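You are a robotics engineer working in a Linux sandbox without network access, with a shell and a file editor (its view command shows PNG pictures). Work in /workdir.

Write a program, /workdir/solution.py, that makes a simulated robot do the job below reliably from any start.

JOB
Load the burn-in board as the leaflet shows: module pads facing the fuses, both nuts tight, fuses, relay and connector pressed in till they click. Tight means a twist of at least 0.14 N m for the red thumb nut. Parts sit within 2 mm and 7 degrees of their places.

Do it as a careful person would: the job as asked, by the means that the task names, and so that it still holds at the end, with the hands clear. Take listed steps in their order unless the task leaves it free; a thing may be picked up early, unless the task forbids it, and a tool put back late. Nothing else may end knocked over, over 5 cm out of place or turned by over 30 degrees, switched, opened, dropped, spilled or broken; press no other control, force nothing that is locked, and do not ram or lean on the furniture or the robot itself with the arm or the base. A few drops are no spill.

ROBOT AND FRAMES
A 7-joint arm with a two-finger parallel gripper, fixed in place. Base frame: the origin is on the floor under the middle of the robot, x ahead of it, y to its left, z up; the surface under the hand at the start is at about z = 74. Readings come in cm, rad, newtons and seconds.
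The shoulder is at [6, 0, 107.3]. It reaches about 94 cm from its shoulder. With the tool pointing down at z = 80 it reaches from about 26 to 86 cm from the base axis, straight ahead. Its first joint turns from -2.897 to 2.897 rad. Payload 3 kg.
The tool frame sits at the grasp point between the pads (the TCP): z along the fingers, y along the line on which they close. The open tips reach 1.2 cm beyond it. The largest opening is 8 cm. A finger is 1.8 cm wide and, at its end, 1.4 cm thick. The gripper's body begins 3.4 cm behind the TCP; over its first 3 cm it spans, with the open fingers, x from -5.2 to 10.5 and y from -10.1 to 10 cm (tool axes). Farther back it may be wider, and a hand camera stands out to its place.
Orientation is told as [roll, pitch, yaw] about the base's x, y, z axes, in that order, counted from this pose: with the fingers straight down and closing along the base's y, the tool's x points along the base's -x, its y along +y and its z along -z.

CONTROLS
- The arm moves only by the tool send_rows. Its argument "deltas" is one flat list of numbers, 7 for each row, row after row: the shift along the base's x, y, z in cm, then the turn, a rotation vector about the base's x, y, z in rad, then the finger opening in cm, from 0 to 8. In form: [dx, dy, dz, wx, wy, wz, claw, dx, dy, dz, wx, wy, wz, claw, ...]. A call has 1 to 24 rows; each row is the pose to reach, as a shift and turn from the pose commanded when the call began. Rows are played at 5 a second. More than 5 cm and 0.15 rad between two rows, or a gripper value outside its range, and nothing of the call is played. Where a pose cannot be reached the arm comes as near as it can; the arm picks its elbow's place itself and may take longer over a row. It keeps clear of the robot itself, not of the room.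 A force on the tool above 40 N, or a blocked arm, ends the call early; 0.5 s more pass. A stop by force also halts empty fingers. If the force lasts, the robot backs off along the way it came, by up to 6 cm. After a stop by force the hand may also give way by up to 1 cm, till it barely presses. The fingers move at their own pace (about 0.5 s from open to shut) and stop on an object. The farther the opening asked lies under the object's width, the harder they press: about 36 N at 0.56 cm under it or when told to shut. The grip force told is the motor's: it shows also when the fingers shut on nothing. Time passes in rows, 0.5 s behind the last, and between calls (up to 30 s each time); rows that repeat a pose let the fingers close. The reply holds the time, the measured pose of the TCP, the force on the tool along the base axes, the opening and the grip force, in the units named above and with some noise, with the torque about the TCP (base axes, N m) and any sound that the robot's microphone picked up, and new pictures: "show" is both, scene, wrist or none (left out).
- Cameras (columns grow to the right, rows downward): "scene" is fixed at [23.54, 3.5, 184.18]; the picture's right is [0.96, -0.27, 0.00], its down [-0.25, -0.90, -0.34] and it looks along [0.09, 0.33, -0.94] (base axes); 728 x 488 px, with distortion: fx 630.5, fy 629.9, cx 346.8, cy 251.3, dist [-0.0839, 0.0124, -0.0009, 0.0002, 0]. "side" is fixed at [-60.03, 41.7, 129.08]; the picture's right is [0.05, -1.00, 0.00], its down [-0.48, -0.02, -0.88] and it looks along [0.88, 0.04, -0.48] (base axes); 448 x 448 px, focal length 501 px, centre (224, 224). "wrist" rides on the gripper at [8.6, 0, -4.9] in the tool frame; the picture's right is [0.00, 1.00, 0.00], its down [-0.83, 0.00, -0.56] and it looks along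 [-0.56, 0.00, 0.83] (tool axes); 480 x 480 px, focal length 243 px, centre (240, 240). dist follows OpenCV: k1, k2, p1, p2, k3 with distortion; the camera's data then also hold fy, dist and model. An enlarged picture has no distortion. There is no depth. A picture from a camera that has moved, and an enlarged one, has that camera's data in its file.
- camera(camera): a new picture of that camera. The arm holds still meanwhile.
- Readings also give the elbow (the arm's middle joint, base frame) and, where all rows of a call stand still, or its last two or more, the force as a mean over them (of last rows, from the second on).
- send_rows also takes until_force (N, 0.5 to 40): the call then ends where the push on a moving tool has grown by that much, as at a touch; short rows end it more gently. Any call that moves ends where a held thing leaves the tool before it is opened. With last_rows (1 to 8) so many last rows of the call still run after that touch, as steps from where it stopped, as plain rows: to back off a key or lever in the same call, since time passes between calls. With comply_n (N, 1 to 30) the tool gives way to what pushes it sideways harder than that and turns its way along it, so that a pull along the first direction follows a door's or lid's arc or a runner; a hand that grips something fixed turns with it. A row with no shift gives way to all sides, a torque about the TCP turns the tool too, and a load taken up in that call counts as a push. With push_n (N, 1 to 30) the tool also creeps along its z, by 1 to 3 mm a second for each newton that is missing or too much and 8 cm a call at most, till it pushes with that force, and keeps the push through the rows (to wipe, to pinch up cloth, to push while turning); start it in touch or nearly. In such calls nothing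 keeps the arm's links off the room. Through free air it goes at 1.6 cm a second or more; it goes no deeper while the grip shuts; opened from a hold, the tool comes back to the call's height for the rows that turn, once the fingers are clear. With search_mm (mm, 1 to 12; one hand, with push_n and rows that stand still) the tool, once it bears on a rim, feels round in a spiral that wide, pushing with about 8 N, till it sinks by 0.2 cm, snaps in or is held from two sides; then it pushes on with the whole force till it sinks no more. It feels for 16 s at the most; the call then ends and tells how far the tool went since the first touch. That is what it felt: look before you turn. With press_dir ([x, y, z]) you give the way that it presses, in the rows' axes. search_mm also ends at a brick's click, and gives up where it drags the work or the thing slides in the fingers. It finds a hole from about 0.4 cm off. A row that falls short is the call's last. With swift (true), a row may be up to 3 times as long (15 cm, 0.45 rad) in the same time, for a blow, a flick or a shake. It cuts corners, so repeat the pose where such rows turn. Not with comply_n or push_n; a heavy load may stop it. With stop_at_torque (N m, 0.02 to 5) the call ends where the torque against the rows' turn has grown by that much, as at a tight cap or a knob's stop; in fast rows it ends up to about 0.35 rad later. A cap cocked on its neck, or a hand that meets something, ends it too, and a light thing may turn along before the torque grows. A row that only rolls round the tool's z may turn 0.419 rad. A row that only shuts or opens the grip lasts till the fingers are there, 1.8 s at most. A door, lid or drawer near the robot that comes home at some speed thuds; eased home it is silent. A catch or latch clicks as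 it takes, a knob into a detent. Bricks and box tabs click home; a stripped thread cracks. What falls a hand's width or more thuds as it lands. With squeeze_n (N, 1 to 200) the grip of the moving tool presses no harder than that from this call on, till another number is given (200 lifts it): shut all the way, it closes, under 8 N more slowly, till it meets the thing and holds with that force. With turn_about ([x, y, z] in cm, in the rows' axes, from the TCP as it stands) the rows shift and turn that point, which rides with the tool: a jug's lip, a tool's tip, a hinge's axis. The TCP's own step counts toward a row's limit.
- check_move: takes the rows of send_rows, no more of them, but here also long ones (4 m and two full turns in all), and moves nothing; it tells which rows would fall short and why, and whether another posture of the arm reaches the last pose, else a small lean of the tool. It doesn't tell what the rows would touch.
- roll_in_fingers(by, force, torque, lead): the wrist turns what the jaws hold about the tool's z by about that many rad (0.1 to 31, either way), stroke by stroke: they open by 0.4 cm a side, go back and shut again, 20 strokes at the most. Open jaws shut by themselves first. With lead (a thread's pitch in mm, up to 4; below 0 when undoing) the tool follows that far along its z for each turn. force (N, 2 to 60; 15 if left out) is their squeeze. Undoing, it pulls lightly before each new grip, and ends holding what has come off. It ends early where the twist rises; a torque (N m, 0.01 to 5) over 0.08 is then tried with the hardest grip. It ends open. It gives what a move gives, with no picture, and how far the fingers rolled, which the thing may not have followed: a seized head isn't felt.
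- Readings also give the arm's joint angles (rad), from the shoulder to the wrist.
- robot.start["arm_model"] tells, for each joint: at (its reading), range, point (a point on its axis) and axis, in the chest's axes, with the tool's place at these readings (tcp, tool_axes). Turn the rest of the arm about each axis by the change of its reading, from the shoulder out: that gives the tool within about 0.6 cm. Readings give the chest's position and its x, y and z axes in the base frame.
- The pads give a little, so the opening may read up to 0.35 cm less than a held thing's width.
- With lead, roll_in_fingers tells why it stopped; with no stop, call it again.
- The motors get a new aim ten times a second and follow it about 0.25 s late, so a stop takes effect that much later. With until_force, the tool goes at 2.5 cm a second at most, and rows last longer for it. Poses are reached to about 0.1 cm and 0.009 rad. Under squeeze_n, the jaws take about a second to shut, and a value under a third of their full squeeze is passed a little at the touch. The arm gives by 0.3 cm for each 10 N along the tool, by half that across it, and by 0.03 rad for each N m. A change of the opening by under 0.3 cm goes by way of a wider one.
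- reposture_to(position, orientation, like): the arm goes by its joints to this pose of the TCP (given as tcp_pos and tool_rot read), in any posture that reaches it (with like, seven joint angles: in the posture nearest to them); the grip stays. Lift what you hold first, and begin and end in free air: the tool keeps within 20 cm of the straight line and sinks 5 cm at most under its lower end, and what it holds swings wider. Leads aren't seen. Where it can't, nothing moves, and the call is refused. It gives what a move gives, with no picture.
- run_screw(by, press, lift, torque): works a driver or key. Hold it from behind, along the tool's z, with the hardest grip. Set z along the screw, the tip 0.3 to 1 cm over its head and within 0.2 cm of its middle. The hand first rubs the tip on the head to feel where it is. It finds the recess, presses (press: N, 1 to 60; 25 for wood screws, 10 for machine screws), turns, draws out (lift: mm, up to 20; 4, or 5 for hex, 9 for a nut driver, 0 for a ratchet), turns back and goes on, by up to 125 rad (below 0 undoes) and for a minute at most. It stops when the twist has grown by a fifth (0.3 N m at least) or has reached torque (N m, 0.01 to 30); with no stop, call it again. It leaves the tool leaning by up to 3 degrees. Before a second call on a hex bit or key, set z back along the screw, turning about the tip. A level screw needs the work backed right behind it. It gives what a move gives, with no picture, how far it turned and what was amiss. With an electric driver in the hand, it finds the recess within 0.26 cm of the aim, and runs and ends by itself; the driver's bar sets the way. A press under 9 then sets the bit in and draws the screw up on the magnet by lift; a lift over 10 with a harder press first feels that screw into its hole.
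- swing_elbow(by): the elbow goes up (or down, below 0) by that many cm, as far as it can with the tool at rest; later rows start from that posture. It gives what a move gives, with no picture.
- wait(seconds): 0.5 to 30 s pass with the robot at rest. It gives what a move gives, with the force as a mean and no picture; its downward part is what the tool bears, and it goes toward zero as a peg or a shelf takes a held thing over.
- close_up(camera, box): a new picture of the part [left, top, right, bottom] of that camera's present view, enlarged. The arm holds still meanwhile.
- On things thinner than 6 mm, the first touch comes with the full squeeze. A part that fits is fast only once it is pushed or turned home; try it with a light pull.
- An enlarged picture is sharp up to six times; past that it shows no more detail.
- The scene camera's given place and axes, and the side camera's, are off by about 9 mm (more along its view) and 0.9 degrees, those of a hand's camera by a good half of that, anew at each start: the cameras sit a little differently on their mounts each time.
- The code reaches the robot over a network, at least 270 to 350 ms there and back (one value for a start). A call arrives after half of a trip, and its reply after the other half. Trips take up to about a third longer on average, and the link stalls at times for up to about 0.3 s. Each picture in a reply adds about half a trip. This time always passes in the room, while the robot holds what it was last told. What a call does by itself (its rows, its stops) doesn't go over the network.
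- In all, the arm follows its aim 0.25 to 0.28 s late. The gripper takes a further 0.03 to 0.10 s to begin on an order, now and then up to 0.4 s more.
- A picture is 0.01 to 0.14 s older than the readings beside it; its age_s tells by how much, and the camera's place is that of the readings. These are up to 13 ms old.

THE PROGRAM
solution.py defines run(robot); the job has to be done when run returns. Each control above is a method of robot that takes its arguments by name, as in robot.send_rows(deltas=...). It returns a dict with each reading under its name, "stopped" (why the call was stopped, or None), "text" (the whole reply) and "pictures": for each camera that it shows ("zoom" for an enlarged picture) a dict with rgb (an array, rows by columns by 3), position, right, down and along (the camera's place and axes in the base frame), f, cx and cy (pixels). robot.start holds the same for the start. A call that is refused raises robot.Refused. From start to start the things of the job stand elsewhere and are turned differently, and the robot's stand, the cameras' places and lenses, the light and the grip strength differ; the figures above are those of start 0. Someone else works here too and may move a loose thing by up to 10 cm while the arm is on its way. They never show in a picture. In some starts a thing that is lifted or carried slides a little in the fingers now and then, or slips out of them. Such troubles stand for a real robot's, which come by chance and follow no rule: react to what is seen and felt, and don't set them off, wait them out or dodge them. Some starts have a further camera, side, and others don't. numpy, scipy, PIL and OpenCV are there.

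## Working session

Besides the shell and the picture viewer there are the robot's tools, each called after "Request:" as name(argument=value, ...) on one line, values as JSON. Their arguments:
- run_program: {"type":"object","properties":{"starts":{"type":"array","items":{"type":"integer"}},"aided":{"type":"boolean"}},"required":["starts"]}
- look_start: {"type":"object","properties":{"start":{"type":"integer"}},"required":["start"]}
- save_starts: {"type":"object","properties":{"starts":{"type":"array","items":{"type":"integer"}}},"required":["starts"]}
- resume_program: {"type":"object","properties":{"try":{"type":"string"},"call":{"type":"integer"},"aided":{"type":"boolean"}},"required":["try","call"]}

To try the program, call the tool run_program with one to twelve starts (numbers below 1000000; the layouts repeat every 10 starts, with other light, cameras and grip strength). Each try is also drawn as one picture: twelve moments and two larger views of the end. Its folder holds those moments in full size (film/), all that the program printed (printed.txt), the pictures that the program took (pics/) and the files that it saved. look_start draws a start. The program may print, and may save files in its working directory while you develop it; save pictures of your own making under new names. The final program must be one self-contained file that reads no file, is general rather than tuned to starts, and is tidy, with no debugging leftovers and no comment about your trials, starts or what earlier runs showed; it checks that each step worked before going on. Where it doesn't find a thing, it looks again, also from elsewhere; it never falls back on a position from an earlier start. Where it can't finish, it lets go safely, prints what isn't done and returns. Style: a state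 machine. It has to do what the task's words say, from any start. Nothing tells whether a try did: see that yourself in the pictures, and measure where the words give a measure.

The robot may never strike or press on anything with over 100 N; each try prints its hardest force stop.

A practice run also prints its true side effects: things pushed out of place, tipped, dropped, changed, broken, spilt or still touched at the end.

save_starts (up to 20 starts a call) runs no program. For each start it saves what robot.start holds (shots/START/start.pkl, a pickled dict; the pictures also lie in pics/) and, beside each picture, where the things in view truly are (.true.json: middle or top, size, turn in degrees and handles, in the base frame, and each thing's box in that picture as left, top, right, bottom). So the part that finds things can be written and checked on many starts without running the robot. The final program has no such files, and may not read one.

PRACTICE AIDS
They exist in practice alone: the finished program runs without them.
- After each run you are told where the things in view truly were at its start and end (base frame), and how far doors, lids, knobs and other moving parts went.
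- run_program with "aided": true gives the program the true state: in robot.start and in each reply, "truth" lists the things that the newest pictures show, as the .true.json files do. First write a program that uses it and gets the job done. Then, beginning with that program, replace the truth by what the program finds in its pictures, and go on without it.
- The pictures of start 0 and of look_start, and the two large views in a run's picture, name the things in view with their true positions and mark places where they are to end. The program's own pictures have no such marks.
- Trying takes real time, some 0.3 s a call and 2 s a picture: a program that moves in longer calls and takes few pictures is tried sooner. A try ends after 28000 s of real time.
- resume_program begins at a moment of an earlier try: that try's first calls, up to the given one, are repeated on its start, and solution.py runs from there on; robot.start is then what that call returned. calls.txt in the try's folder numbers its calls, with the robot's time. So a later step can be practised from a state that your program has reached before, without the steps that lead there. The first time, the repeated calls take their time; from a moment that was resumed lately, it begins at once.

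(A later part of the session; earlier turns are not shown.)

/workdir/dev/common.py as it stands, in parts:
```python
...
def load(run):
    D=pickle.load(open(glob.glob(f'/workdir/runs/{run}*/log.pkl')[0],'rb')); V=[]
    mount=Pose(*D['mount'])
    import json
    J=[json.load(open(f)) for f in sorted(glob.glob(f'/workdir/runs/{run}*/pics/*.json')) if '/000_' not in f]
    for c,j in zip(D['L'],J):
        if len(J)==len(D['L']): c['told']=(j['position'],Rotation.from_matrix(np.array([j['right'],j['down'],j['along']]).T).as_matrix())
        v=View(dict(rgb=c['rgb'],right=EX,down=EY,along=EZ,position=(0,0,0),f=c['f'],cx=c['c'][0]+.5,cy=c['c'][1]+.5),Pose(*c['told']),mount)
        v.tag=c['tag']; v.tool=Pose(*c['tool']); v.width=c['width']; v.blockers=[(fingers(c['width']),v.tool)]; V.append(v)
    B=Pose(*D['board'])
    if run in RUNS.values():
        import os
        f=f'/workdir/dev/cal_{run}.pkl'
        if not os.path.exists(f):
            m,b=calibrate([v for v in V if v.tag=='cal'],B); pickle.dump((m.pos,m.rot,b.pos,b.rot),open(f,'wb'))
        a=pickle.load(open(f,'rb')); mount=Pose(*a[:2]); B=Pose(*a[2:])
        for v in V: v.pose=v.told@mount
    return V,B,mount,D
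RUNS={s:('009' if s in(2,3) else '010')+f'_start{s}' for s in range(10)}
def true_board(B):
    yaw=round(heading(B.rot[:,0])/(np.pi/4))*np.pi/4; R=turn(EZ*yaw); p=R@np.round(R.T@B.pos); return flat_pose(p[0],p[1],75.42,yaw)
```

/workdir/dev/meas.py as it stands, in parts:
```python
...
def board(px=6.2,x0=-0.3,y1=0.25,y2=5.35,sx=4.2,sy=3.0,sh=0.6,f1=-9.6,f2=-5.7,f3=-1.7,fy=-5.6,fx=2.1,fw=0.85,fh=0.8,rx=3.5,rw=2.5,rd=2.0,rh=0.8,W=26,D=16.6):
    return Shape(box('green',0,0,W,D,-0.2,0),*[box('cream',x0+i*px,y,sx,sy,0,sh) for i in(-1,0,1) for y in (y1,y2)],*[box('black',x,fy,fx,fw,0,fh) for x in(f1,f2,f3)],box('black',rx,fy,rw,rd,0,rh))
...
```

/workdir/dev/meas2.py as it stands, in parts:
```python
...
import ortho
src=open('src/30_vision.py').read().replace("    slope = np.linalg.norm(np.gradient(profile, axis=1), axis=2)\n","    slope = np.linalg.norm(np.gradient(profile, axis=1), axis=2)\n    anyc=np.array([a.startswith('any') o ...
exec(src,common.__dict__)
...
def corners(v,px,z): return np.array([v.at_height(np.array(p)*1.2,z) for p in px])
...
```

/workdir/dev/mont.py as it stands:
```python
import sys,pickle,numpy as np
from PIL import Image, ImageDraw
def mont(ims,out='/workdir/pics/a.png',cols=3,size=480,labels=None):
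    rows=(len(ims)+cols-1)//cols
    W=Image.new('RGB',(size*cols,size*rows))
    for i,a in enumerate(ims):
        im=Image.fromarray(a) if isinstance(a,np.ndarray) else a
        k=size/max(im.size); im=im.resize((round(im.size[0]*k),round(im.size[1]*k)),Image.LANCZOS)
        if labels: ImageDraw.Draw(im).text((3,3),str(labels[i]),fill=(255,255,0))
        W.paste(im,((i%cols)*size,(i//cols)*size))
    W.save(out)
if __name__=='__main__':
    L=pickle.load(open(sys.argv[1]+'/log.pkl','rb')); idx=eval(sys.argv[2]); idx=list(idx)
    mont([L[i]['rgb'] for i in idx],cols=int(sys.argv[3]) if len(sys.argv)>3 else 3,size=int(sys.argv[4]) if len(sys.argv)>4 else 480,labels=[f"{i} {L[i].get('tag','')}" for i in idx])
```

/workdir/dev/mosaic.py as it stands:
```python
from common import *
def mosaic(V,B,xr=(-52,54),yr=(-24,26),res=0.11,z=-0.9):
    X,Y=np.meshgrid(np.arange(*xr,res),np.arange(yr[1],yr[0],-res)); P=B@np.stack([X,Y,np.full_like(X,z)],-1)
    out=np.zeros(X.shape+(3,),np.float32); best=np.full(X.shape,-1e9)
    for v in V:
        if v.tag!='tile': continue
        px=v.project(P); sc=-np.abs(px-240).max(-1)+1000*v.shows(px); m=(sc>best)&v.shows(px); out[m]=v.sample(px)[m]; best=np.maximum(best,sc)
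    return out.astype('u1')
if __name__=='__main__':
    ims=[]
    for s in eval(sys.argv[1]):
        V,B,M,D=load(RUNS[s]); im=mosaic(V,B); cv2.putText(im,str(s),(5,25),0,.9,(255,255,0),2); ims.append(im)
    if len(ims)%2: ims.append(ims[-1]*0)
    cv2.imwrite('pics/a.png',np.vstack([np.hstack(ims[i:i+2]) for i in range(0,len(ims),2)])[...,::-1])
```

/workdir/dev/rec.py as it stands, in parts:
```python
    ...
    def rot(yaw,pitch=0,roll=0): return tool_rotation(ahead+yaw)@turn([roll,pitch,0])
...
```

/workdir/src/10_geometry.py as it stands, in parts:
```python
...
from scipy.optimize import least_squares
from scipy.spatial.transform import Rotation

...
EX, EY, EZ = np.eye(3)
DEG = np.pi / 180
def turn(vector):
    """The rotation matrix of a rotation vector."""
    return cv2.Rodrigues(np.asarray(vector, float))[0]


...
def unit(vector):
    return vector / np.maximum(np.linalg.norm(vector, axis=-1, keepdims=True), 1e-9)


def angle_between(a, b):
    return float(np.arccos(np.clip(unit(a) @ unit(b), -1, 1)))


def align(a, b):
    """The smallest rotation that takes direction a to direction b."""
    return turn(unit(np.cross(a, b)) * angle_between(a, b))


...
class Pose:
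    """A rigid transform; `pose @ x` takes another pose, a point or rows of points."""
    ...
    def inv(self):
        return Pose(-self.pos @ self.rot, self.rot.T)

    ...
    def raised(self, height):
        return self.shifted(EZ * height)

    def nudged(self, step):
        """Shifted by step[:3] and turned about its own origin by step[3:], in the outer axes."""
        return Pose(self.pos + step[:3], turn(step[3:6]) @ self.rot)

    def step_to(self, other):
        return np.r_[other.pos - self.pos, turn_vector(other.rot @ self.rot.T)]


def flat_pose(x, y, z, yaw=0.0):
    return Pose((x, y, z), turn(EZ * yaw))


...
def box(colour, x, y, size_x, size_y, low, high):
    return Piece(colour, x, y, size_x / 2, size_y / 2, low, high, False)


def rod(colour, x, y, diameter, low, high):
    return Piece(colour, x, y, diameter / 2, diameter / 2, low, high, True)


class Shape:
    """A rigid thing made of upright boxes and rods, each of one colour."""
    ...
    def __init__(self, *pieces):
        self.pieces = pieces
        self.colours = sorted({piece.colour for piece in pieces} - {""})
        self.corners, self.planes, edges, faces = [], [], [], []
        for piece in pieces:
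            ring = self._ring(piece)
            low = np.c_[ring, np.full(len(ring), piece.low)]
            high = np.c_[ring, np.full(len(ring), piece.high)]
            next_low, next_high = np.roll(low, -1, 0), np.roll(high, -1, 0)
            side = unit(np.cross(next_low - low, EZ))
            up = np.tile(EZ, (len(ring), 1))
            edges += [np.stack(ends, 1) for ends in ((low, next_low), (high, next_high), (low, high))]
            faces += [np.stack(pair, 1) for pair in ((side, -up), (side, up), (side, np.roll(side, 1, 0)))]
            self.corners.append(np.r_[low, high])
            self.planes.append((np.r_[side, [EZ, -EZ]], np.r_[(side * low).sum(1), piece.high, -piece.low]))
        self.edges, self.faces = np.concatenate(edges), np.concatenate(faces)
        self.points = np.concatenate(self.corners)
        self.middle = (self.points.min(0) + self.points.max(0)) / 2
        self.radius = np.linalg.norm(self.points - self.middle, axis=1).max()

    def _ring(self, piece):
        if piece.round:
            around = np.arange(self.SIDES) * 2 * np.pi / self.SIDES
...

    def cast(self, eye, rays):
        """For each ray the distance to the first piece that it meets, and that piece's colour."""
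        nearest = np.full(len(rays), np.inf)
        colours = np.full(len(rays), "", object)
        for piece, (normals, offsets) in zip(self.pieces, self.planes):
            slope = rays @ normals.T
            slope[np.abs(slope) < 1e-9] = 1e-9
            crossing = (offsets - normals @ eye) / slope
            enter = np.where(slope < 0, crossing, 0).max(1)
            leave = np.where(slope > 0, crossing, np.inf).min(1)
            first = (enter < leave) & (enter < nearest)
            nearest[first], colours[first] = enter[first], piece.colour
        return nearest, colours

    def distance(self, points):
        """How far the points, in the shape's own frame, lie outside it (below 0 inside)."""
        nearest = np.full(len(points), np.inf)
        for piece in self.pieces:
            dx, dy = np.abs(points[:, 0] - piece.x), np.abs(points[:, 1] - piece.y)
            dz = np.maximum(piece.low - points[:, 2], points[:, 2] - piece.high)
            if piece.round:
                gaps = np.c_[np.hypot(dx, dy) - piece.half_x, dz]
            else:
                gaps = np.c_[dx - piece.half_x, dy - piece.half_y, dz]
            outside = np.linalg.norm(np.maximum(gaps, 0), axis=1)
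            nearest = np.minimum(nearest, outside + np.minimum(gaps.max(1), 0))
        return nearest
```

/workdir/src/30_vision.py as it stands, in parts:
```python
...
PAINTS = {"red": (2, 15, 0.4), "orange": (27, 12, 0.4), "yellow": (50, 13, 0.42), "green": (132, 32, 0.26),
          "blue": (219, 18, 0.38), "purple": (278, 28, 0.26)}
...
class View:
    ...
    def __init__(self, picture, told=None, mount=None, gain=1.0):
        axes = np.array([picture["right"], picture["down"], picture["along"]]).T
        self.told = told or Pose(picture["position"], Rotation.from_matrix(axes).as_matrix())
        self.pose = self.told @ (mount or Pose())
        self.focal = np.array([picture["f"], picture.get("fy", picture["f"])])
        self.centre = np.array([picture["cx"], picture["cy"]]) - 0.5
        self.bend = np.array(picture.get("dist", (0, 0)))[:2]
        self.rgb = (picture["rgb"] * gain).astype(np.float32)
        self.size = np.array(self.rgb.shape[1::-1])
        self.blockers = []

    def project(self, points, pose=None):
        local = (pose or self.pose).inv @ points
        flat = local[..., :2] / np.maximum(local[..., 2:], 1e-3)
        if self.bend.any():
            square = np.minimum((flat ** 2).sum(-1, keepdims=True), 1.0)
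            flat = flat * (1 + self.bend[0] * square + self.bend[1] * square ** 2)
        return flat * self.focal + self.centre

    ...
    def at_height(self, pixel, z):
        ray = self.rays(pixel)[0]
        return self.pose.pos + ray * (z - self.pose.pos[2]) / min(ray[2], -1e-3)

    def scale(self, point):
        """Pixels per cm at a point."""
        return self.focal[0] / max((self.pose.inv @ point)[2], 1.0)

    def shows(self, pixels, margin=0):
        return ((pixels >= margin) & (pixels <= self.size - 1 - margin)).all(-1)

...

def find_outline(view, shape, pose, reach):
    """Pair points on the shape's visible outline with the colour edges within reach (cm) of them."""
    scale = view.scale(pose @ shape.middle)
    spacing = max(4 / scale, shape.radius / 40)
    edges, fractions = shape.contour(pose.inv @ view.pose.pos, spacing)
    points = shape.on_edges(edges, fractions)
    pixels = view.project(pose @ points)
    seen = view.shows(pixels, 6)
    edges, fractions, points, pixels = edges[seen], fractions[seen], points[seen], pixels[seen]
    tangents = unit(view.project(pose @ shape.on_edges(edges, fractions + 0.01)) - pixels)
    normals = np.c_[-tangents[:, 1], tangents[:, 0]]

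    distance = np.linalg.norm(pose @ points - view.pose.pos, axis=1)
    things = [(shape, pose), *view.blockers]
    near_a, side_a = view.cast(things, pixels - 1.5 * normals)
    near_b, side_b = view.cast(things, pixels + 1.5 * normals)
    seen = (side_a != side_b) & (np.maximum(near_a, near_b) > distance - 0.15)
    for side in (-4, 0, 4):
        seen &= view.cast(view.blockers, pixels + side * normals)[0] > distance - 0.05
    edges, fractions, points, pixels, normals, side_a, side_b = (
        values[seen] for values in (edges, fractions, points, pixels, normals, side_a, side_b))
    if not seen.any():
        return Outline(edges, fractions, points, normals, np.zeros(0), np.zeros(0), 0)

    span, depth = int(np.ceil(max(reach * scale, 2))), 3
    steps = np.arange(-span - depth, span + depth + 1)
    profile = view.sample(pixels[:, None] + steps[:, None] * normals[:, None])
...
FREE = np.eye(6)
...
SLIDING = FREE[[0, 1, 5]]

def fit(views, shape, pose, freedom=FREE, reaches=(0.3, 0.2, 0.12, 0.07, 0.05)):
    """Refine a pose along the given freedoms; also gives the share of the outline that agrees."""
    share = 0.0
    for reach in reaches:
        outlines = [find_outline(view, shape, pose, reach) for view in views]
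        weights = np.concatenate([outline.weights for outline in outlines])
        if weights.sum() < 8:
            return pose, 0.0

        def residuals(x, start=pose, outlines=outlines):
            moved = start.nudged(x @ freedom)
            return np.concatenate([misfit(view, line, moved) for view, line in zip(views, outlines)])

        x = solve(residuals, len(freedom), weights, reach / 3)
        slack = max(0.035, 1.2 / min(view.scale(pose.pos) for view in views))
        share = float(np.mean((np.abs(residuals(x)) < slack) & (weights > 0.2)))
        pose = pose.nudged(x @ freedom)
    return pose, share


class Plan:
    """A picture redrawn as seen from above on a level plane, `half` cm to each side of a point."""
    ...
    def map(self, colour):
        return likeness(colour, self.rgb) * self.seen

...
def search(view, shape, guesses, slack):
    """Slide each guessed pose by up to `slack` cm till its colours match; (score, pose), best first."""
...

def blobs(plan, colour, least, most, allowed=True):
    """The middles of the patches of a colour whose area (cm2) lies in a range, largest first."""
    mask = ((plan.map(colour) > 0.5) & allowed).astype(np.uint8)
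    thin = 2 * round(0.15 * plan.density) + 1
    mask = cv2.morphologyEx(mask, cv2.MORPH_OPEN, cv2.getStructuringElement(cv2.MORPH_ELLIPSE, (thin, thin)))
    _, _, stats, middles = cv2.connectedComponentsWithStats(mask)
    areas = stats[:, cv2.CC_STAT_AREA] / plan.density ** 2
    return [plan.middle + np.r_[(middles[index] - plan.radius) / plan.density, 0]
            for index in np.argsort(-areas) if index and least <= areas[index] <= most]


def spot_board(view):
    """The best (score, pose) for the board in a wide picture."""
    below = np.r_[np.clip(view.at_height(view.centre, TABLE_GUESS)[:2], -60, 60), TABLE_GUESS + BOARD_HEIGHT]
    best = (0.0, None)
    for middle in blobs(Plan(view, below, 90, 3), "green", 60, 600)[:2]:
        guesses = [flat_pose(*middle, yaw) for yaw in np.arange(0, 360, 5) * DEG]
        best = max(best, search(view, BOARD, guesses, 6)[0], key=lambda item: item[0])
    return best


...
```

View /workdir/pics/b.png

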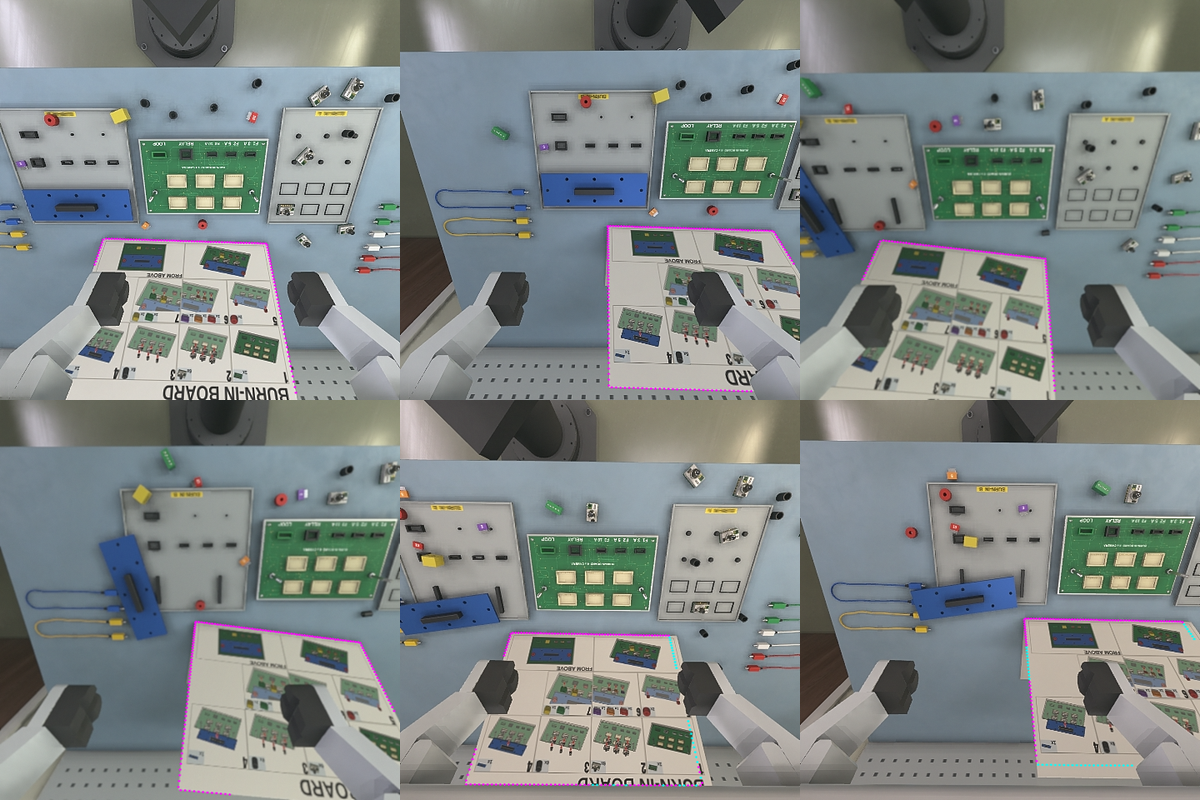

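View /workdir/pics/a.png

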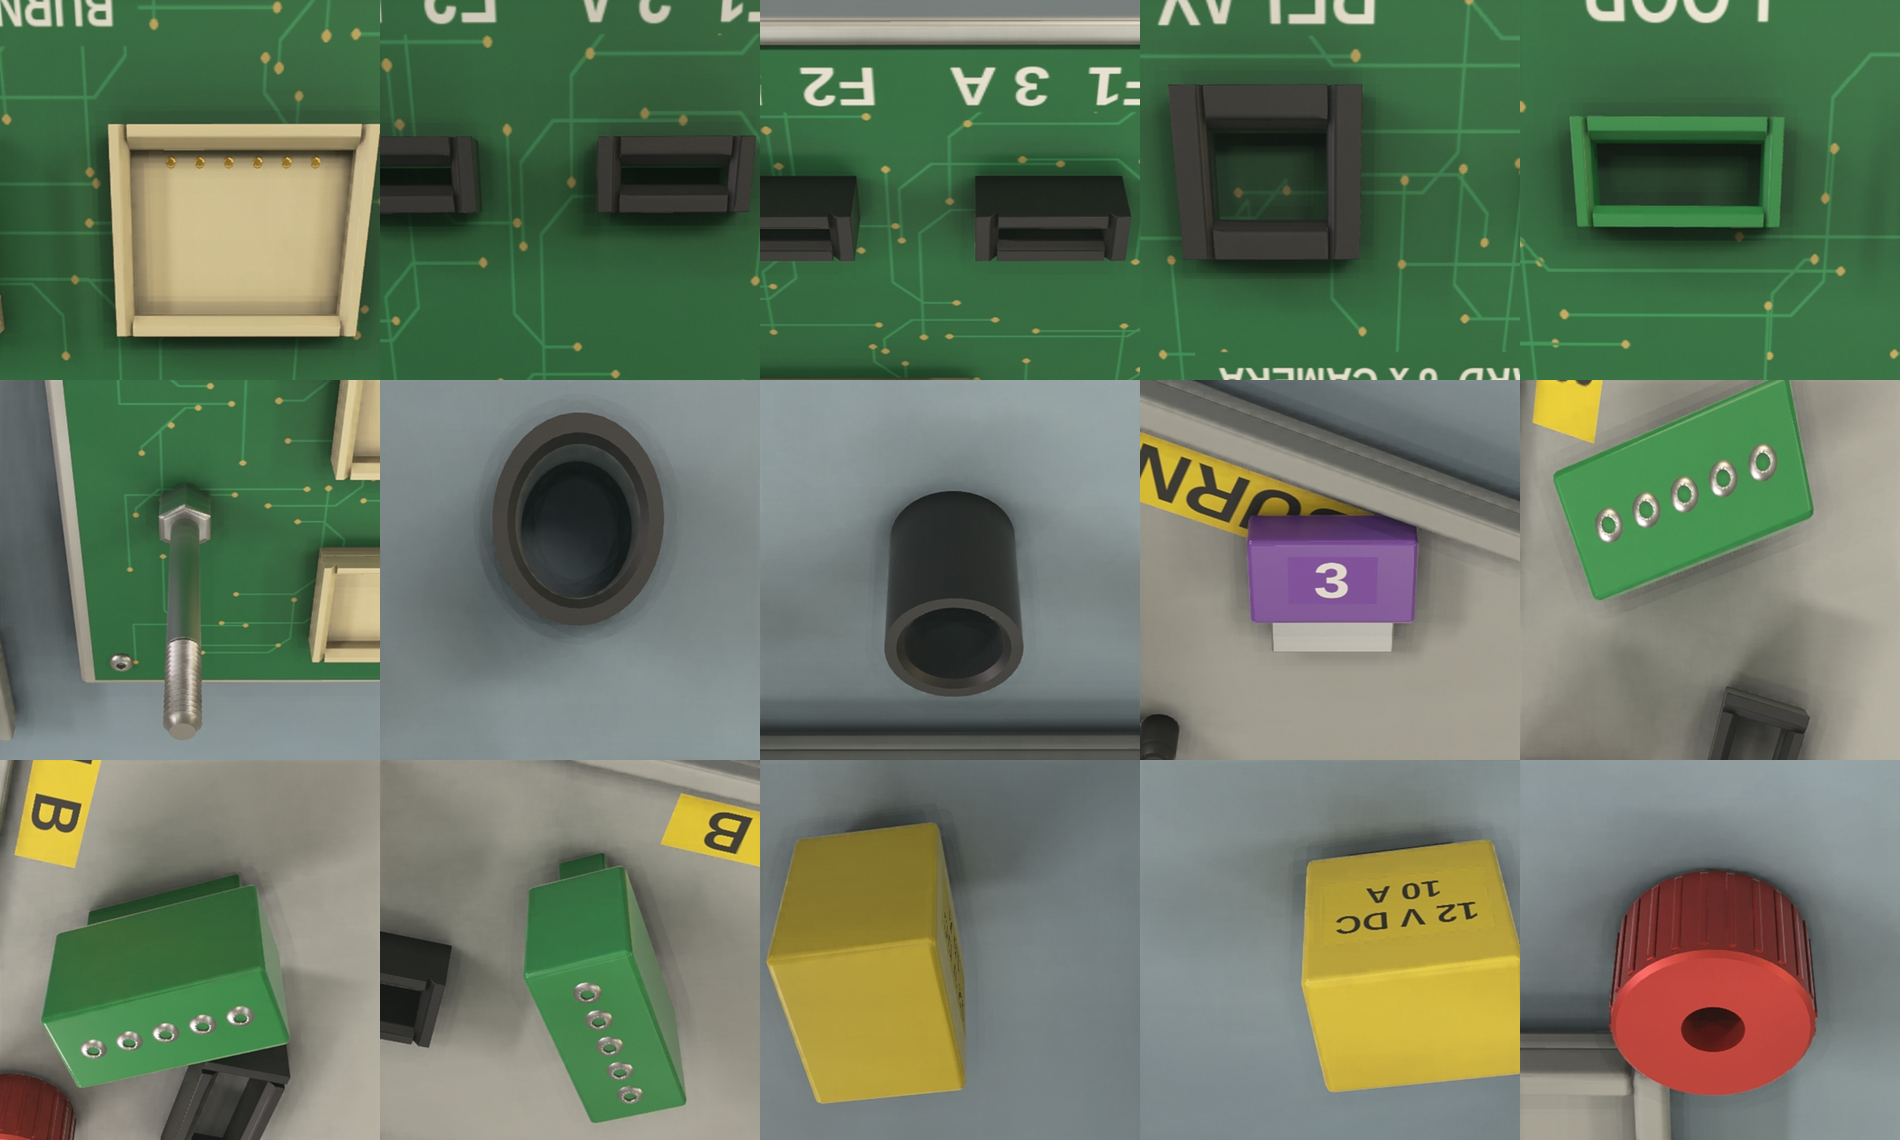

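```bash
cd /workdir
python3 - <<'EOF'
s=open('src/10_geometry.py').read()
s=s.replace("from scipy.spatial.transform import Rotation","from scipy.spatial import ConvexHull\nfrom scipy.spatial.transform import Rotation")
s=s.replace("""        self.radius = np.linalg.norm(self.points - self.middle, axis=1).max()
""","""        self.radius = np.linalg.norm(self.points - self.middle, axis=1).max()
        self.centres = np.array([corners.mean(0) for corners in self.corners])
        self.radii = np.array([np.linalg.norm(corners[0] - corners.mean(0)) for corners in self.corners])
""")
a=s.index("    def cast(self, eye, rays):"); b=s.index("    def distance(self, points):")
s=s[:a]+'''    def entry(self, index, origins, rays):
        """How far along each ray a piece begins; infinite where the ray misses it."""
        normals, offsets = self.planes[index]
        slope = rays @ normals.T
        slope[np.abs(slope) < 1e-9] = 1e-9
        crossing = (offsets - origins @ normals.T) / slope
        enter = np.where(slope < 0, crossing, 0).max(-1)
        return np.where(enter < np.where(slope > 0, crossing, np.inf).min(-1), enter, np.inf)

    def cast(self, eye, rays):
        """For each ray the distance to the first piece that it meets, and that piece's colour."""
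        nearest = np.full(len(rays), np.inf)
        colours = np.full(len(rays), "", object)
        offsets = self.centres - eye
        passing = (offsets ** 2).sum(1) - np.maximum(rays @ offsets.T, 0).max(0, initial=0) ** 2
        for index in np.flatnonzero(passing < self.radii ** 2):
            enter = self.entry(index, eye, rays)
            first = enter < nearest
            nearest[first], colours[first] = enter[first], self.pieces[index].colour
        return nearest, colours

    def surface(self, spacing):
        """Points all over the pieces' surfaces."""
        found = []
        for piece, centre in zip(self.pieces, self.centres):
            half = np.array([piece.half_x, piece.half_y, (piece.high - piece.low) / 2])
            steps = [np.linspace(-1, 1, int(np.ceil(2 * size / spacing)) + 1) for size in half]
            grid = np.stack(np.meshgrid(*steps), -1).reshape(-1, 3)
            grid = grid[np.abs(grid).max(1) == 1]
            if piece.round:
                grid[:, :2] = unit(grid[:, :2]) * np.abs(grid[:, :2]).max(1, keepdims=True)
            found.append(centre + grid * half)
        return np.concatenate(found)

'''+s[b:]
open('src/10_geometry.py','w').write(s)
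EOF
cat > src/20_models.py <<'EOF'
# -------------------------------------------------------------------------------------- models
# The board's frame lies in the middle of its top: x to the right, y away from the fuses.
# A part's frame lies in the middle of its foot, turned as the leaflet shows it on the board.

TABLE_GUESS = 74.0
BOARD_HEIGHT = 1.42
SOCKETS = [(x, y) for y in (5.4, 0.2) for x in (-6.6, -0.4, 5.8)]
STUDS = [(-10.8, 2.8), (10.8, 2.8)]
FUSE_HOLDERS = {"purple": -9.8, "orange": -5.8, "red": -1.8}
RELAY_HOLDER, LOOP_HOLDER, HOLDER_ROW = 3.6, 9.2, -5.6
STUD_TOP = 5.48
LENS = 0.35  # how far a module's lens sits off its middle

BOARD = Shape(
    box("", 0, 0, 26.8, 17.2, -BOARD_HEIGHT, -0.25),
    box("green", 0, 0, 26.18, 16.57, -0.25, 0),
    *[box("cream", x, y, 4.1, 2.92, 0, 0.69) for x, y in SOCKETS],
    *[box("black", x, HOLDER_ROW, 2.2, 0.88, 0, 0.87) for x in FUSE_HOLDERS.values()],
    box("black", RELAY_HOLDER, HOLDER_ROW, 2.65, 2.06, 0, 0.8),
    box("green", LOOP_HOLDER, HOLDER_ROW, 3.0, 1.28, 0, 0.9),
    *[rod("", x, y, 1.1, 0, 0.5) for x, y in STUDS],
    *[rod("", x, y, 0.6, 0.5, STUD_TOP) for x, y in STUDS])


def frame(colour, x, y, size_x, size_y, wall, low, high):
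    """Four walls round a rectangle of the given outer size."""
    return [*(box(colour, x + side * (size_x - wall) / 2, y, wall, size_y, low, high) for side in (-1, 1)),
            *(box(colour, x, y + side * (size_y - wall) / 2, size_x, wall, low, high) for side in (-1, 1))]


def tray(size_x, label_x, *fittings):
    return Shape(box("", 0, 0, size_x, 26, 0, 0.5), *frame("", 0, 0, size_x, 26, 0.4, 0.5, 1.0),
                 box("yellow", label_x, -11.9, 6.2, 1.0, 0.5, 0.51), *fittings)


LEFT_TRAY = tray(
    19.6, 0,
    *[wall for x in (-5.8, 0, 5.8) for y in (4.0, 9.2) for wall in frame("black", x, y, 4, 2.8, 0.18, 0.5, 0.78)],
    *[rod("black", x, y, 0.96, 0.5, 1.0) for x in (-5.8, 0, 5.8) for y in (-2.2, -7.6)])
RIGHT_TRAY = tray(
    26.2, 0,
    *[box("black", x, -2.2, 2.14, 0.82, 0.5, 1.33) for x in (-9.2, -4.2, 0.8)],
    box("black", 7.2, -2.2, 2.5, 1.9, 0.5, 1.37), box("black", 7.2, -8, 3.1, 1.4, 0.5, 1.38),
    *[rod("black", x, -8, 0.48, 0.5, 1.0) for x in (-8, -1.6)],
    *[box("black", x, 7.7, 0.78, 6.55, 0.5, 1.4) for x in (-7, 7)])
LEAFLET = Shape(box("cream", 0, 15, 42, 30, -0.3, 0))

# What stands round the board, and about where: each is then looked for in the pictures.
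FIXTURES = [("left tray", LEFT_TRAY, Pose((-25.5, -1.5, -BOARD_HEIGHT))),
            ("right tray", RIGHT_TRAY, Pose((29, -1.5, -BOARD_HEIGHT))),
            ("leaflet", LEAFLET, Pose((4, 17, 0.55 - BOARD_HEIGHT), turn(EX * 60.3 * DEG)))]

# A block of a part that the pads can bear on: the axis they close along, the block's middle and
# size, and a cost for choosing it.
Hold = namedtuple("Hold", "axis centre size cost")


class Kind:
    """A kind of part: how it looks, how it can lie and how it can be held."""

    def __init__(self, name, count, shape, cues, holds, symmetry, max_lean=np.pi):
        """`cues` are the colours that give it away; it looks the same `symmetry` times a turn."""
        self.name, self.count, self.shape, self.cues, self.holds = name, count, shape, cues, holds
        self.max_lean = max_lean
        self.round = symmetry > 2
        self.spins = [Pose(rot=turn(EZ * 2 * np.pi * step / symmetry)) for step in range(symmetry)]
        flip = Pose(2 * shape.middle, turn(EX * np.pi))
        self.symmetries = self.spins + [spin @ flip for spin in self.spins if self.round]
        self.points = shape.surface(0.5)
        self.rests = self._rests()

    def _rests(self):
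        """The rotations in which the part stays put on a level surface, upright first."""
        volumes = [piece.half_x * piece.half_y * (piece.high - piece.low) for piece in self.shape.pieces]
        points = self.shape.points - np.average(self.shape.centres, 0, volumes)
        faces = ConvexHull(points).equations
        downs = [-EZ]
        for down in faces[np.argsort(-faces[:, 3].round(2)), :3]:
            if any(angle_between(same.rot @ down, seen) < 0.3 for seen in downs for same in self.symmetries):
                continue
            ring = unit(down + 0.12 * unit(np.cross(down, self.shape.points[:self.shape.SIDES] - 0.1)))
            if (points @ np.r_[ring, 2 * down - ring].T).max(0).min() > (points @ down).max() - 0.02:
                downs.append(down)
        return [align(down, -EZ) if down[2] < 0.99 else turn(EX * np.pi) for down in downs]

    def resting(self, rot, point):
        """The pose, turned as rot, that rests on a point with its middle over it."""
        middle = rot @ self.shape.middle
        return Pose(point - np.r_[middle[:2], (self.shape.points @ rot[2]).min()], rot)

    def yaws(self, rest, step):
        """The yaws that make a difference to the part in a rest."""
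        upright = abs(rest[2, 2]) > 0.99
        span = 2 * np.pi / len(self.spins) if upright else np.pi if self.round else 2 * np.pi
        return [0.0] if upright and self.round else np.arange(0, span - 0.01, step)

    def difference(self, a, b):
        """How far two poses lie apart, in cm and rad, for all that can be seen of the part."""
        shift = np.linalg.norm(a @ self.shape.middle - b @ self.shape.middle)
        if self.round:
            return shift, float(np.arccos(min(abs(a.rot[:, 2] @ b.rot[:, 2]), 1)))
        return shift, min(np.linalg.norm((a @ same).step_to(b)[3:]) for same in self.symmetries)


def block(low, high, size_x, size_y, cost_x=0.0, cost_y=0.0):
    """The holds across a block; a cost of None leaves one out."""
    centre, size = EZ * (low + high) / 2, np.array([size_x, size_y, high - low])
    return [Hold(axis, centre, size, cost) for axis, cost in enumerate((cost_x, cost_y)) if cost is not None]


def fuse(colour):
    shape = Shape(box("", 0, 0, 1.43, 0.2, 0, 0.64), box(colour, 0, 0, 1.89, 0.46, 0.64, 1.88))
    lengthwise = Hold(2, EZ * 0.94, np.array([1.43, 0.4, 1.88]), 3.0)
    return Kind(f"{colour} fuse", 1, shape, [colour], [*block(0.64, 1.88, 1.89, 0.46), lengthwise], 2)


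MODULE = Kind("module", 6, Shape(
    box("green", 0, 0, 3.39, 2.17, 0, 0.29), box("white", 0, 0, 3.26, 2.03, 0.29, 1.15),
    box("green", -1.055, -0.49, 0.97, 0.83, 1.15, 1.19), box("black", 1.43, 0.29, 0.35, 0.78, 1.15, 1.29),
    rod("black", LENS, 0, 1.6, 1.15, 1.43), rod("white", LENS, 0, 1.6, 1.43, 1.65),
    rod("black", LENS, 0, 1.48, 1.65, 1.71), rod("black", LENS, 0, 1.0, 1.71, 2.61)),
    ["black", "green"], block(0.29, 1.15, 3.26, 2.03, cost_x=0.6), 1, 30 * DEG)
HOOD = Kind("hood", 6, Shape(rod("black", 0, 0, 1.5, 0, 1.78)),
            ["black"], block(0, 1.78, 1.5, 0.5, cost_y=None), 12)
PLATE = Kind("plate", 1, Shape(
    box("blue", 0, 0, 24, 7.8, 0, 0.5), box("black", 0, 0, 8.9, 1.28, 0.5, 2.15),
    *[rod("black", x, y, 0.76, 0.49, 0.501) for x in (-6.2, 0, 6.2) for y in (-2.6, 2.6)],
    *[rod("black", x, 0, 0.68, 0.49, 0.501) for x in (-10.8, 10.8)]),
    ["blue"], block(1.2, 2.15, 8.9, 1.28, cost_x=None), 2, 20 * DEG)
NUT = Kind("nut", 2, Shape(rod("red", 0, 0, 2.2, 0.08, 1.32), rod("red", 0, 0, 2.02, 0, 1.4)),
           ["red"], block(0, 1.4, 2.2, 0.5, cost_y=None), 12, 2 * DEG)
FUSES = {colour: fuse(colour) for colour in FUSE_HOLDERS}
RELAY = Kind("relay", 1, Shape(box("black", 0, 0, 1.55, 1.05, 0, 0.73), box("yellow", 0, 0, 2.54, 1.92, 0.73, 3.19)),
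             ["yellow"], block(0.73, 3.19, 2.54, 1.92), 2)
CONNECTOR = Kind("connector", 1, Shape(box("green", 0, 0, 2.36, 0.63, 0, 0.85),
                                       box("green", 0, 0, 2.95, 1.36, 0.85, 2.59)),
                 ["green"], block(0.85, 2.59, 2.95, 1.36), 2)
KINDS = [PLATE, MODULE, HOOD, NUT, *FUSES.values(), RELAY, CONNECTOR]


def fingers(width):
    """The two fingers, in the tool's frame, at a given opening."""
    return Shape(*[piece for side in (-1, 1) for piece in (
        box("", 0, side * (width / 2 + 0.7), 1.8, 1.4, -0.6, 1.2),
        box("", 0, side * (width / 2 + 1.4), 2.0, 1.2, -1.6, -0.6),
        box("", 0, side * (width / 2 + 2.0), 2.2, 1.5, -3.4, -1.6))])


EOF
python3 - <<'EOF'
import time; t=time.time()
exec(open('/workdir/dev/common.py').read()); print(time.time()-t)
for k in KINDS: print(k.name,[(-r[2]).round(2).tolist() for r in k.rests])
EOF
```

```text
1.6445438861846924
plate [[-0.0, -0.0, -1.0], [-0.0, -0.0, 1.0], [0.0, -0.45, 0.89], [-0.0, -1.0, -0.0]]
module [[-0.0, -0.0, -1.0], [-0.0, -1.0, 0.08], [0.0, 1.0, 0.08], [-0.7, -0.0, 0.71], [-0.57, -0.3, 0.76], [-0.51, 0.42, 0.75], [0.87, -0.05, 0.5], [1.0, -0.0, 0.08], [0.61, 0.5, 0.61], [0.61, -0.5, 0.61], [-1.0, -0.0, 0.08], [-0.0, -0.0, 1.0]]
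hood [[-0.0, -0.0, -1.0], [1.0, -0.1, 0.0]]
nut [[-0.0, -0.0, -1.0], [0.88, -0.47, -0.0]]
purple fuse [[-0.0, -0.0, -1.0], [-0.0, -1.0, -0.0], [-0.0, -0.0, 1.0], [1.0, -0.0, -0.0], [0.94, -0.0, -0.34]]
orange fuse [[-0.0, -0.0, -1.0], [-0.0, -1.0, -0.0], [-0.0, -0.0, 1.0], [1.0, -0.0, -0.0], [0.94, -0.0, -0.34]]
red fuse [[-0.0, -0.0, -1.0], [-0.0, -1.0, -0.0], [-0.0, -0.0, 1.0], [1.0, -0.0, -0.0], [0.94, -0.0, -0.34]]
relay [[-0.0, -0.0, -1.0], [-0.0, -1.0, -0.0], [1.0, -0.0, -0.0], [-0.0, -0.0, 1.0], [-0.83, -0.0, -0.56]]
connector [[-0.0, -0.0, -1.0], [-0.0, -1.0, -0.0], [-0.0, -0.0, 1.0], [1.0, -0.0, -0.0], [0.94, -0.0, -0.33]]
```

```bash
cd /workdir; python3 - <<'EOF'
s=open('src/10_geometry.py').read()
s=s.replace("from scipy.spatial import ConvexHull\n","")
open('src/10_geometry.py','w').write(s)
s=open('src/20_models.py').read()
a=s.index("class Kind:"); b=s.index("    def resting(")
s=s[:a]+'''class Kind:
    """A kind of part: how it looks, how it can lie and how it can be held.

    `cues` are the colours that give it away, `downs` its directions that can point down when it
    rests, `symmetry` how often in a turn it looks the same, `max_lean` the most that the hand may
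    lean when it sets the part in.
    """

    def __init__(self, name, count, shape, cues, downs, holds, symmetry, max_lean=np.pi):
        self.name, self.count, self.shape, self.cues, self.holds = name, count, shape, cues, holds
        self.max_lean = max_lean
        self.round = symmetry > 2
        self.spins = [Pose(rot=turn(EZ * 2 * np.pi * step / symmetry)) for step in range(symmetry)]
        flip = Pose(2 * shape.middle, turn(EX * np.pi))
        self.symmetries = self.spins + [spin @ flip for spin in self.spins if self.round]
        self.points = shape.surface(0.5)
        self.rests = [align(np.array(down, float), -EZ) if down[2] < 1 else flip.rot for down in downs]

'''+s[b:]
s=s.replace('[colour], [*block','[colour], ANY_FACE, [*block').replace('''["black", "green"], block(0.29''','''["black", "green"], [-EZ, (0, 1, 0.08), (0, -1, 0.08), (1, 0, 0.08), (-1, 0, 0.08), (-0.7, 0, 0.7), (0.88, 0, 0.48)],
    block(0.29''').replace('["black"], block','["black"], [-EZ, EY], block').replace('["blue"], block','["blue"], [-EZ], block').replace('["red"], block','["red"], [-EZ, EY], block').replace('["yellow"], block','["yellow"], ANY_FACE, block').replace('["green"], block','["green"], ANY_FACE, block')
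s=s.replace('''def fuse(colour):''','''ANY_FACE = [-EZ, EY, EX, EZ]


def fuse(colour):''')
s=s.replace('def tray(size_x, label_x, *fittings)','def tray(size_x, *fittings)').replace('box("yellow", label_x,','box("yellow", 0,').replace("    19.6, 0,\n","    19.6,\n").replace("    26.2, 0,\n","    26.2,\n")
open('src/20_models.py','w').write(s)

s=open('src/30_vision.py').read()
s=s.replace("def find_outline(view, shape, pose, reach):","def find_outline(view, shape, pose, reach, others=()):")
s=s.replace("    things = [(shape, pose), *view.blockers]\n","    blockers = [*others, *view.blockers]\n    things = [(shape, pose), *blockers]\n")
s=s.replace("view.cast(view.blockers, pixels","view.cast(blockers, pixels")
s=s.replace("def fit(views, shape, pose, freedom=FREE, reaches=(0.3, 0.2, 0.12, 0.07, 0.05)):","def fit(views, shape, pose, freedom=FREE, reaches=(0.3, 0.2, 0.12, 0.07, 0.05), others=()):")
s=s.replace("outlines = [find_outline(view, shape, pose, reach) for view in views]","outlines = [find_outline(view, shape, pose, reach, others) for view in views]")
s=s.replace("""        self.pose = self.told @ (mount or Pose())
""","""        self.pose = self.told @ (mount or Pose())
""")
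open('src/30_vision.py','w').write(s)
EOF
cat > src/35_world.py <<'EOF'
# --------------------------------------------------------------------------------------- world

TABLE_COLOUR = np.array([128, 143, 150])


class Terrain:
    """How high the things stand over each spot of the table."""

    CELL = 0.1
    CORNER, SIZE = np.array([-75, -35]), np.array([1500, 800])

    def __init__(self, table, things, heights=None):
        self.table = table
        self.heights = np.zeros(self.SIZE, np.float32) if heights is None else heights.copy()
        self.widened = {}
        for shape, pose in things:
            self._add(shape, table.inv @ pose)

    def _cells(self, points):
        return np.clip(np.round((points[..., :2] - self.CORNER) / self.CELL).astype(int), 0, self.SIZE - 1)

    def _add(self, shape, pose):
        for index, corners in enumerate(shape.corners):
            cells = self._cells(pose @ corners)
            (x0, y0), (x1, y1) = cells.min(0), cells.max(0) + 1
            spots = np.moveaxis(np.mgrid[x0:x1, y0:y1], 0, -1) * self.CELL + self.CORNER
            origins = pose.inv @ np.concatenate([spots, np.full((*spots.shape[:2], 1), 100)], -1)
            patch = self.heights[x0:x1, y0:y1]
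            np.maximum(patch, 100 - shape.entry(index, origins, -pose.rot[2]), out=patch)

    def heights_within(self, margin):
        if margin not in self.widened:
            size = 2 * round(margin / self.CELL) + 1
            disc = cv2.getStructuringElement(cv2.MORPH_ELLIPSE, (size, size))
            self.widened[margin] = cv2.dilate(self.heights, disc)
        return self.widened[margin]

    def intrusion(self, points, margin):
        """How far the points would have to rise to lie over all that is within margin of them."""
        local = self.table.inv @ points
        return float((self.heights_within(margin)[tuple(self._cells(local).T)] - local[:, 2]).max())

    def floor(self, point):
        """The point on the surface that a small part would rest on there."""
        x, y = self._cells(self.table.inv @ point)
        patch = self.heights[max(x - 8, 0):x + 9, max(y - 8, 0):y + 9]
        return np.r_[point[:2], self.table.pos[2] + np.median(patch)]


class Part:
    """One of the parts: where it is, the close views that show it there, and whether it is set in."""

    def __init__(self, kind, pose):
        self.kind, self.pose = kind, pose
        self.views = []
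        self.installed = False

    @property
    def middle(self):
        return self.pose @ self.kind.shape.middle


class World:
    """All that is known to be on the table."""

    def __init__(self, board):
        self.board = board
        self.fixtures = {}
        self.clutter = []
        self.parts = []
        self.ground = None

    @property
    def table(self):
        return self.board.raised(-BOARD_HEIGHT)

    def things(self, but=None):
        parts = [(part.kind.shape, part.pose) for part in self.parts if part is not but]
        return [(BOARD, self.board), *self.fixtures.values(), *parts]

    def terrain(self, but=None):
        parts = [(part.kind.shape, part.pose) for part in self.parts if part is not but]
        return Terrain(self.table, parts + self.clutter, self.ground.heights)

    def missing(self, kind):
        return kind.count - sum(part.kind is kind for part in self.parts)

    def find_fixtures(self, views):
        """Place the trays and the leaflet; tells whether all were seen."""
        for name, shape, usual in FIXTURES:
            guess = self.board @ usual
            wide = min((view for view in views if view.wide),
                       key=lambda view: np.linalg.norm(view.pose.pos - guess.pos))
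            guesses = [guess.nudged(np.r_[0, 0, 0, 0, 0, yaw]) for yaw in np.arange(-24, 25, 2) * DEG]
            pose, share = fit(views, shape, search(wide, shape, guesses, 10)[0][1], SLIDING, (0.8, 0.4, 0.2, 0.1))
            if share > 0.3:
                self.fixtures[name] = (shape, pose)
        self.ground = Terrain(self.table, [(BOARD, self.board), *self.fixtures.values()])
        return len(self.fixtures) == len(FIXTURES)

    def unexplained(self, view, colours):
        """For each colour the patches of it in a view that none of the known things accounts for."""
        middle = view.at_height(view.size / 2, self.table.pos[2] + 1)
        density = min(view.scale(middle), 12)
        plan = Plan(view, middle, min(0.75 * view.size[0] / view.scale(middle), 60), density)
        known = {colour: np.zeros(plan.seen.shape, np.uint8) for colour in colours}
        for shape, pose in self.things() + view.blockers:
            for piece, corners in zip(shape.pieces, shape.corners):
                hull = cv2.convexHull(np.round(plan.cells(pose @ corners) + plan.radius).astype(np.int32))
                fixed = shape in (BOARD, LEFT_TRAY, RIGHT_TRAY)
                for colour in colours:
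                    if piece.colour == colour or not fixed:
                        cv2.fillConvexPoly(known[colour], hull, 1)
        rim = np.ones((2 * round(0.15 * density) + 1,) * 2, np.uint8)
        return {colour: blobs(plan, colour, cv2.dilate(known[colour], rim) == 0) for colour in colours}

    def best_poses(self, kind, view, point, slack, count):
        """The few best (score, pose) of a part resting near a point, each in another rest or yaw."""
        floor = self.ground.floor(point)
        step = min(15 * DEG, 0.7 / kind.shape.radius)
        guesses = [kind.resting(turn(EZ * yaw) @ rest, floor) for rest in kind.rests for yaw in kind.yaws(rest, step)]
        best = []
        for score, pose in search(view, kind.shape, guesses, slack):
            if all(kind.difference(pose, other)[1] > 0.5 for _, other in best):
                best.append((score, pose))
                if len(best) == count:
                    break
        return best

    def put_down(self, kind, pose):
        """The pose moved up or down onto the surface under it."""
        return kind.resting(pose.rot, self.ground.floor(pose @ kind.shape.middle))

    def sightings(self, view, kinds):
        """(merit, kind, pose) for each way to explain a patch of colour in a view as a missing part."""
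        kinds = [kind for kind in kinds if self.missing(kind) and view.wide == (kind is PLATE)]
        patches = self.unexplained(view, {cue for kind in kinds for cue in kind.cues}) if kinds else {}
        for kind in kinds:
            area = np.pi * kind.shape.radius ** 2
            for patch in (patch for cue in kind.cues for patch in patches[cue]):
                if not area / 25 < patch.area < area * 2.5 or not view.shows(view.project(patch.middle), 15):
                    continue
                for score, pose in self.best_poses(kind, view, patch.middle, 1 + 0.4 * kind.shape.radius, 2):
                    if score > 0.25:
                        pose, share = fit([view], kind.shape, self.put_down(kind, pose), SLIDING,
                                          (0.5, 0.25, 0.12), self.things())
                        yield score * share, kind, pose

    def find_parts(self, views, least=0.2):
        """Add the missing parts that the views show, the most evident first."""
        for kinds in (KINDS[:1], KINDS[1:], KINDS[1:]):
            found = [sighting for view in views for sighting in self.sightings(view, kinds)]
            for merit, kind, pose in sorted(found, key=lambda sighting: -sighting[0]):
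                part = Part(kind, pose)
                if merit > least and self.missing(kind) and not any(self.overlap(part, old) for old in self.parts):
                    part.merit = merit
                    self.parts.append(part)
            self.found = getattr(self, "found", []) + found

    @staticmethod
    def overlap(a, b):
        if np.linalg.norm(a.middle - b.middle) > a.kind.shape.radius + b.kind.shape.radius:
            return False
        a, b = sorted((a, b), key=lambda part: part.kind.shape.radius)
        return np.mean(b.kind.shape.distance(b.pose.inv @ a.pose @ a.kind.points) < 0.15) > 0.2

    def find_clutter(self, views):
        """Keep the fingers off whatever else is brightly coloured, such as leads."""
        self.clutter = []
        for view in (view for view in views if not view.wide):
            for patches in self.unexplained(view, PAINTS).values():
                for patch in (patch for patch in patches if patch.area > 1.5):
                    shape = Shape(box("", 0, 0, *(patch.size + 0.6), -1, 0.3))
                    self.clutter.append((shape, flat_pose(*patch.middle, patch.yaw)))


EOF
python3 - <<'EOF'
s=open('/workdir/src/30_vision.py').read()
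a=s.index("def blobs("); b=s.index("def spot_board")
s=s[:a]+'''Patch = namedtuple("Patch", "middle area size yaw")


def blobs(plan, colour, allowed=True):
    """The patches of a colour, largest first."""
    mask = ((plan.map(colour) > 0.5) & allowed).astype(np.uint8)
    thin = 2 * round(0.2 * plan.density) + 1
    mask = cv2.morphologyEx(mask, cv2.MORPH_OPEN, cv2.getStructuringElement(cv2.MORPH_ELLIPSE, (thin, thin)))
    patches = []
    for contour in cv2.findContours(mask, cv2.RETR_EXTERNAL, cv2.CHAIN_APPROX_SIMPLE)[0]:
        middle, size, angle = cv2.minAreaRect(contour)
        patches.append(Patch(plan.middle + np.r_[(np.array(middle) - plan.radius) / plan.density, 0],
                             cv2.contourArea(contour) / plan.density ** 2, np.array(size) / plan.density, angle * DEG))
    return sorted(patches, key=lambda patch: -patch.area)


'''+s[b:]
s=s.replace('''    for middle in blobs(Plan(view, below, 90, 3), "green", 60, 600)[:2]:
        guesses = [flat_pose(*middle, yaw)''','''    for patch in [patch for patch in blobs(Plan(view, below, 90, 3), "green") if 60 < patch.area < 700][:2]:
        guesses = [flat_pose(*patch.middle, yaw)''')
s=s.replace("        self.blockers = []\n","        self.wide = self.focal[0] < 0.6 * self.size[0]\n        self.blockers = []\n")
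open('/workdir/src/30_vision.py','w').write(s)
s=open('/workdir/dev/common.py').read()
s=s.replace("        for v in V: v.pose=v.told@mount\n","""        for v in V: v.pose=v.told@mount
        pl=Plan(V[0],B@(0,-1,-1.42),20,3); q=B.inv@pl.points; m=pl.seen&(np.abs(q[...,1]+1)>11)&(np.abs(q[...,1]+1)<17)&(np.abs(q[...,0])<14)
        g=TABLE_COLOUR/np.median(pl.rgb[m],0)
        for v in V: v.rgb=(v.rgb*g).astype('f4')
""")
open('/workdir/dev/common.py','w').write(s)
EOF
cat > dev/t10.py <<'EOF'
from common import *
import time,json,os
from mosaic import mosaic
def truth(s):
    T={}
    for f in glob.glob(f'shots/{s}/pics/*true.json')+glob.glob(f'shots/{s+10}/pics/*true.json'):
        for t in json.load(open(f))['things']: T[tuple(t['centre'])]=t
    return list(T.values())
ims=[]
for s in eval(sys.argv[1]):
    V,B,M,D=load(RUNS[s]); V=[v for v in V if v.tag in('wide','tile')]; W=World(B); t=time.time()
    ok=W.find_fixtures(V); t1=time.time(); W.find_parts(V); t2=time.time(); W.find_clutter(V)
    print(s,ok,[((B.inv@p).pos[:2].round(1).tolist()) for _,p in W.fixtures.values()],'t',round(t1-t,1),round(t2-t1,1),'missing',[k.name for k in KINDS if W.missing(k)],'clutter',len(W.clutter))
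    T=truth(s); out=[]
    for p in sorted(W.parts,key=lambda p:KINDS.index(p.kind)):
        t=min(T,key=lambda t:np.linalg.norm(t['centre']-p.middle)); e=np.linalg.norm(t['centre']-p.middle)
        out.append(f"{p.kind.name[:3]}:{p.merit:.2f}"+(f"/e{e:.1f}" if .2<e<3 else '')+('L' if p.pose.rot[2,2]<.9 else ''))
    print('   ',' '.join(out))
    rej=[(m,k.name[:4],(B.inv@p).pos[:2].round().tolist()) for m,k,p in W.found if not any(W.overlap(Part(k,p),q) for q in W.parts)]
    print('    best false:',[(round(m,2),n,p) for m,n,p in sorted(rej,reverse=True)[:3]])
    rej=[(m/q.merit,k.name[:4],q.kind.name[:4],round(k.difference(p,q.pose)[1],1)) for m,k,p in W.found for q in W.parts if W.overlap(Part(k,p),q) and (q.kind is not k or k.difference(p,q.pose)[1]>.5)]
    print('    rivals:',[(round(r[0],2),*r[1:]) for r in sorted(rej,reverse=True)[:4]])
    pickle.dump(dict(fix={n:(p.pos,p.rot) for n,(_,p) in W.fixtures.items()},parts=[(KINDS.index(p.kind),p.pose.pos,p.pose.rot) for p in W.parts],clutter=[(sh.pieces,p.pos,p.rot) if 0 else (tuple(sh.pieces[0]),p.pos,p.rot) for sh,p in W.clutter]),open(f'dev/world{s}.pkl','wb'))
    h=W.terrain().heights[230:1290,110:610].T[::-1]; ims.append(cv2.applyColorMap(np.clip(h*60,0,255).astype('u1'),cv2.COLORMAP_TURBO)[...,::-1])
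if len(ims)%2: ims.append(ims[-1]*0)
cv2.imwrite('pics/a.png',cv2.resize(np.vstack([np.hstack(ims[i:i+2]) for i in range(0,len(ims),2)])[...,::-1],None,fx=.7,fy=.7,interpolation=cv2.INTER_AREA))
EOF
python3 dev/t10.py "[1,3]"
```

```text
1 False [[-25.5, -1.5], [28.8, -1.5]] t 1.1 42.4 missing ['module'] clutter 14
    pla:0.55/e1.0 mod:0.37 mod:0.28 mod:0.25 mod:0.20L hoo:0.92 hoo:0.92 hoo:0.91 hoo:0.90 hoo:0.89 hoo:0.88 nut:0.78 nut:0.62 pur:0.60L ora:0.70/e0.7L red:0.73L rel:0.21L con:0.62L
    best false: [(0.34, 'hood', [35.0, -9.0]), (0.3, 'red ', [-45.0, 26.0]), (0.29, 'red ', [-45.0, 22.0])]
    rivals: [(1.2, 'hood', 'modu', 1.6), (1.1, 'hood', 'modu', 0.0), (1.06, 'hood', 'modu', 1.6), (0.99, 'purp', 'purp', np.float64(3.1))]
3 True [[-25.5, -1.5], [29.0, -1.3], [6.8, 17.5]] t 1.4 33.4 missing ['module'] clutter 8
    pla:0.57/e0.5 mod:0.34 mod:0.25 hoo:0.89 hoo:0.87L hoo:0.85 hoo:0.75 hoo:0.73 hoo:0.67 nut:0.76 nut:0.43/e0.4L pur:0.57/e0.6L ora:0.76L red:0.66L rel:0.84 con:0.71L
    best false: [(0.28, 'hood', [-21.0, -2.0]), (0.28, 'red ', [-44.0, 26.0]), (0.26, 'conn', [-44.0, 11.0])]
    rivals: [(0.98, 'conn', 'conn', np.float64(3.1)), (0.96, 'red ', 'red ', np.float64(3.1)), (0.96, 'red ', 'red ', np.float64(3.1)), (0.92, 'oran', 'oran', np.float64(3.1))]
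```

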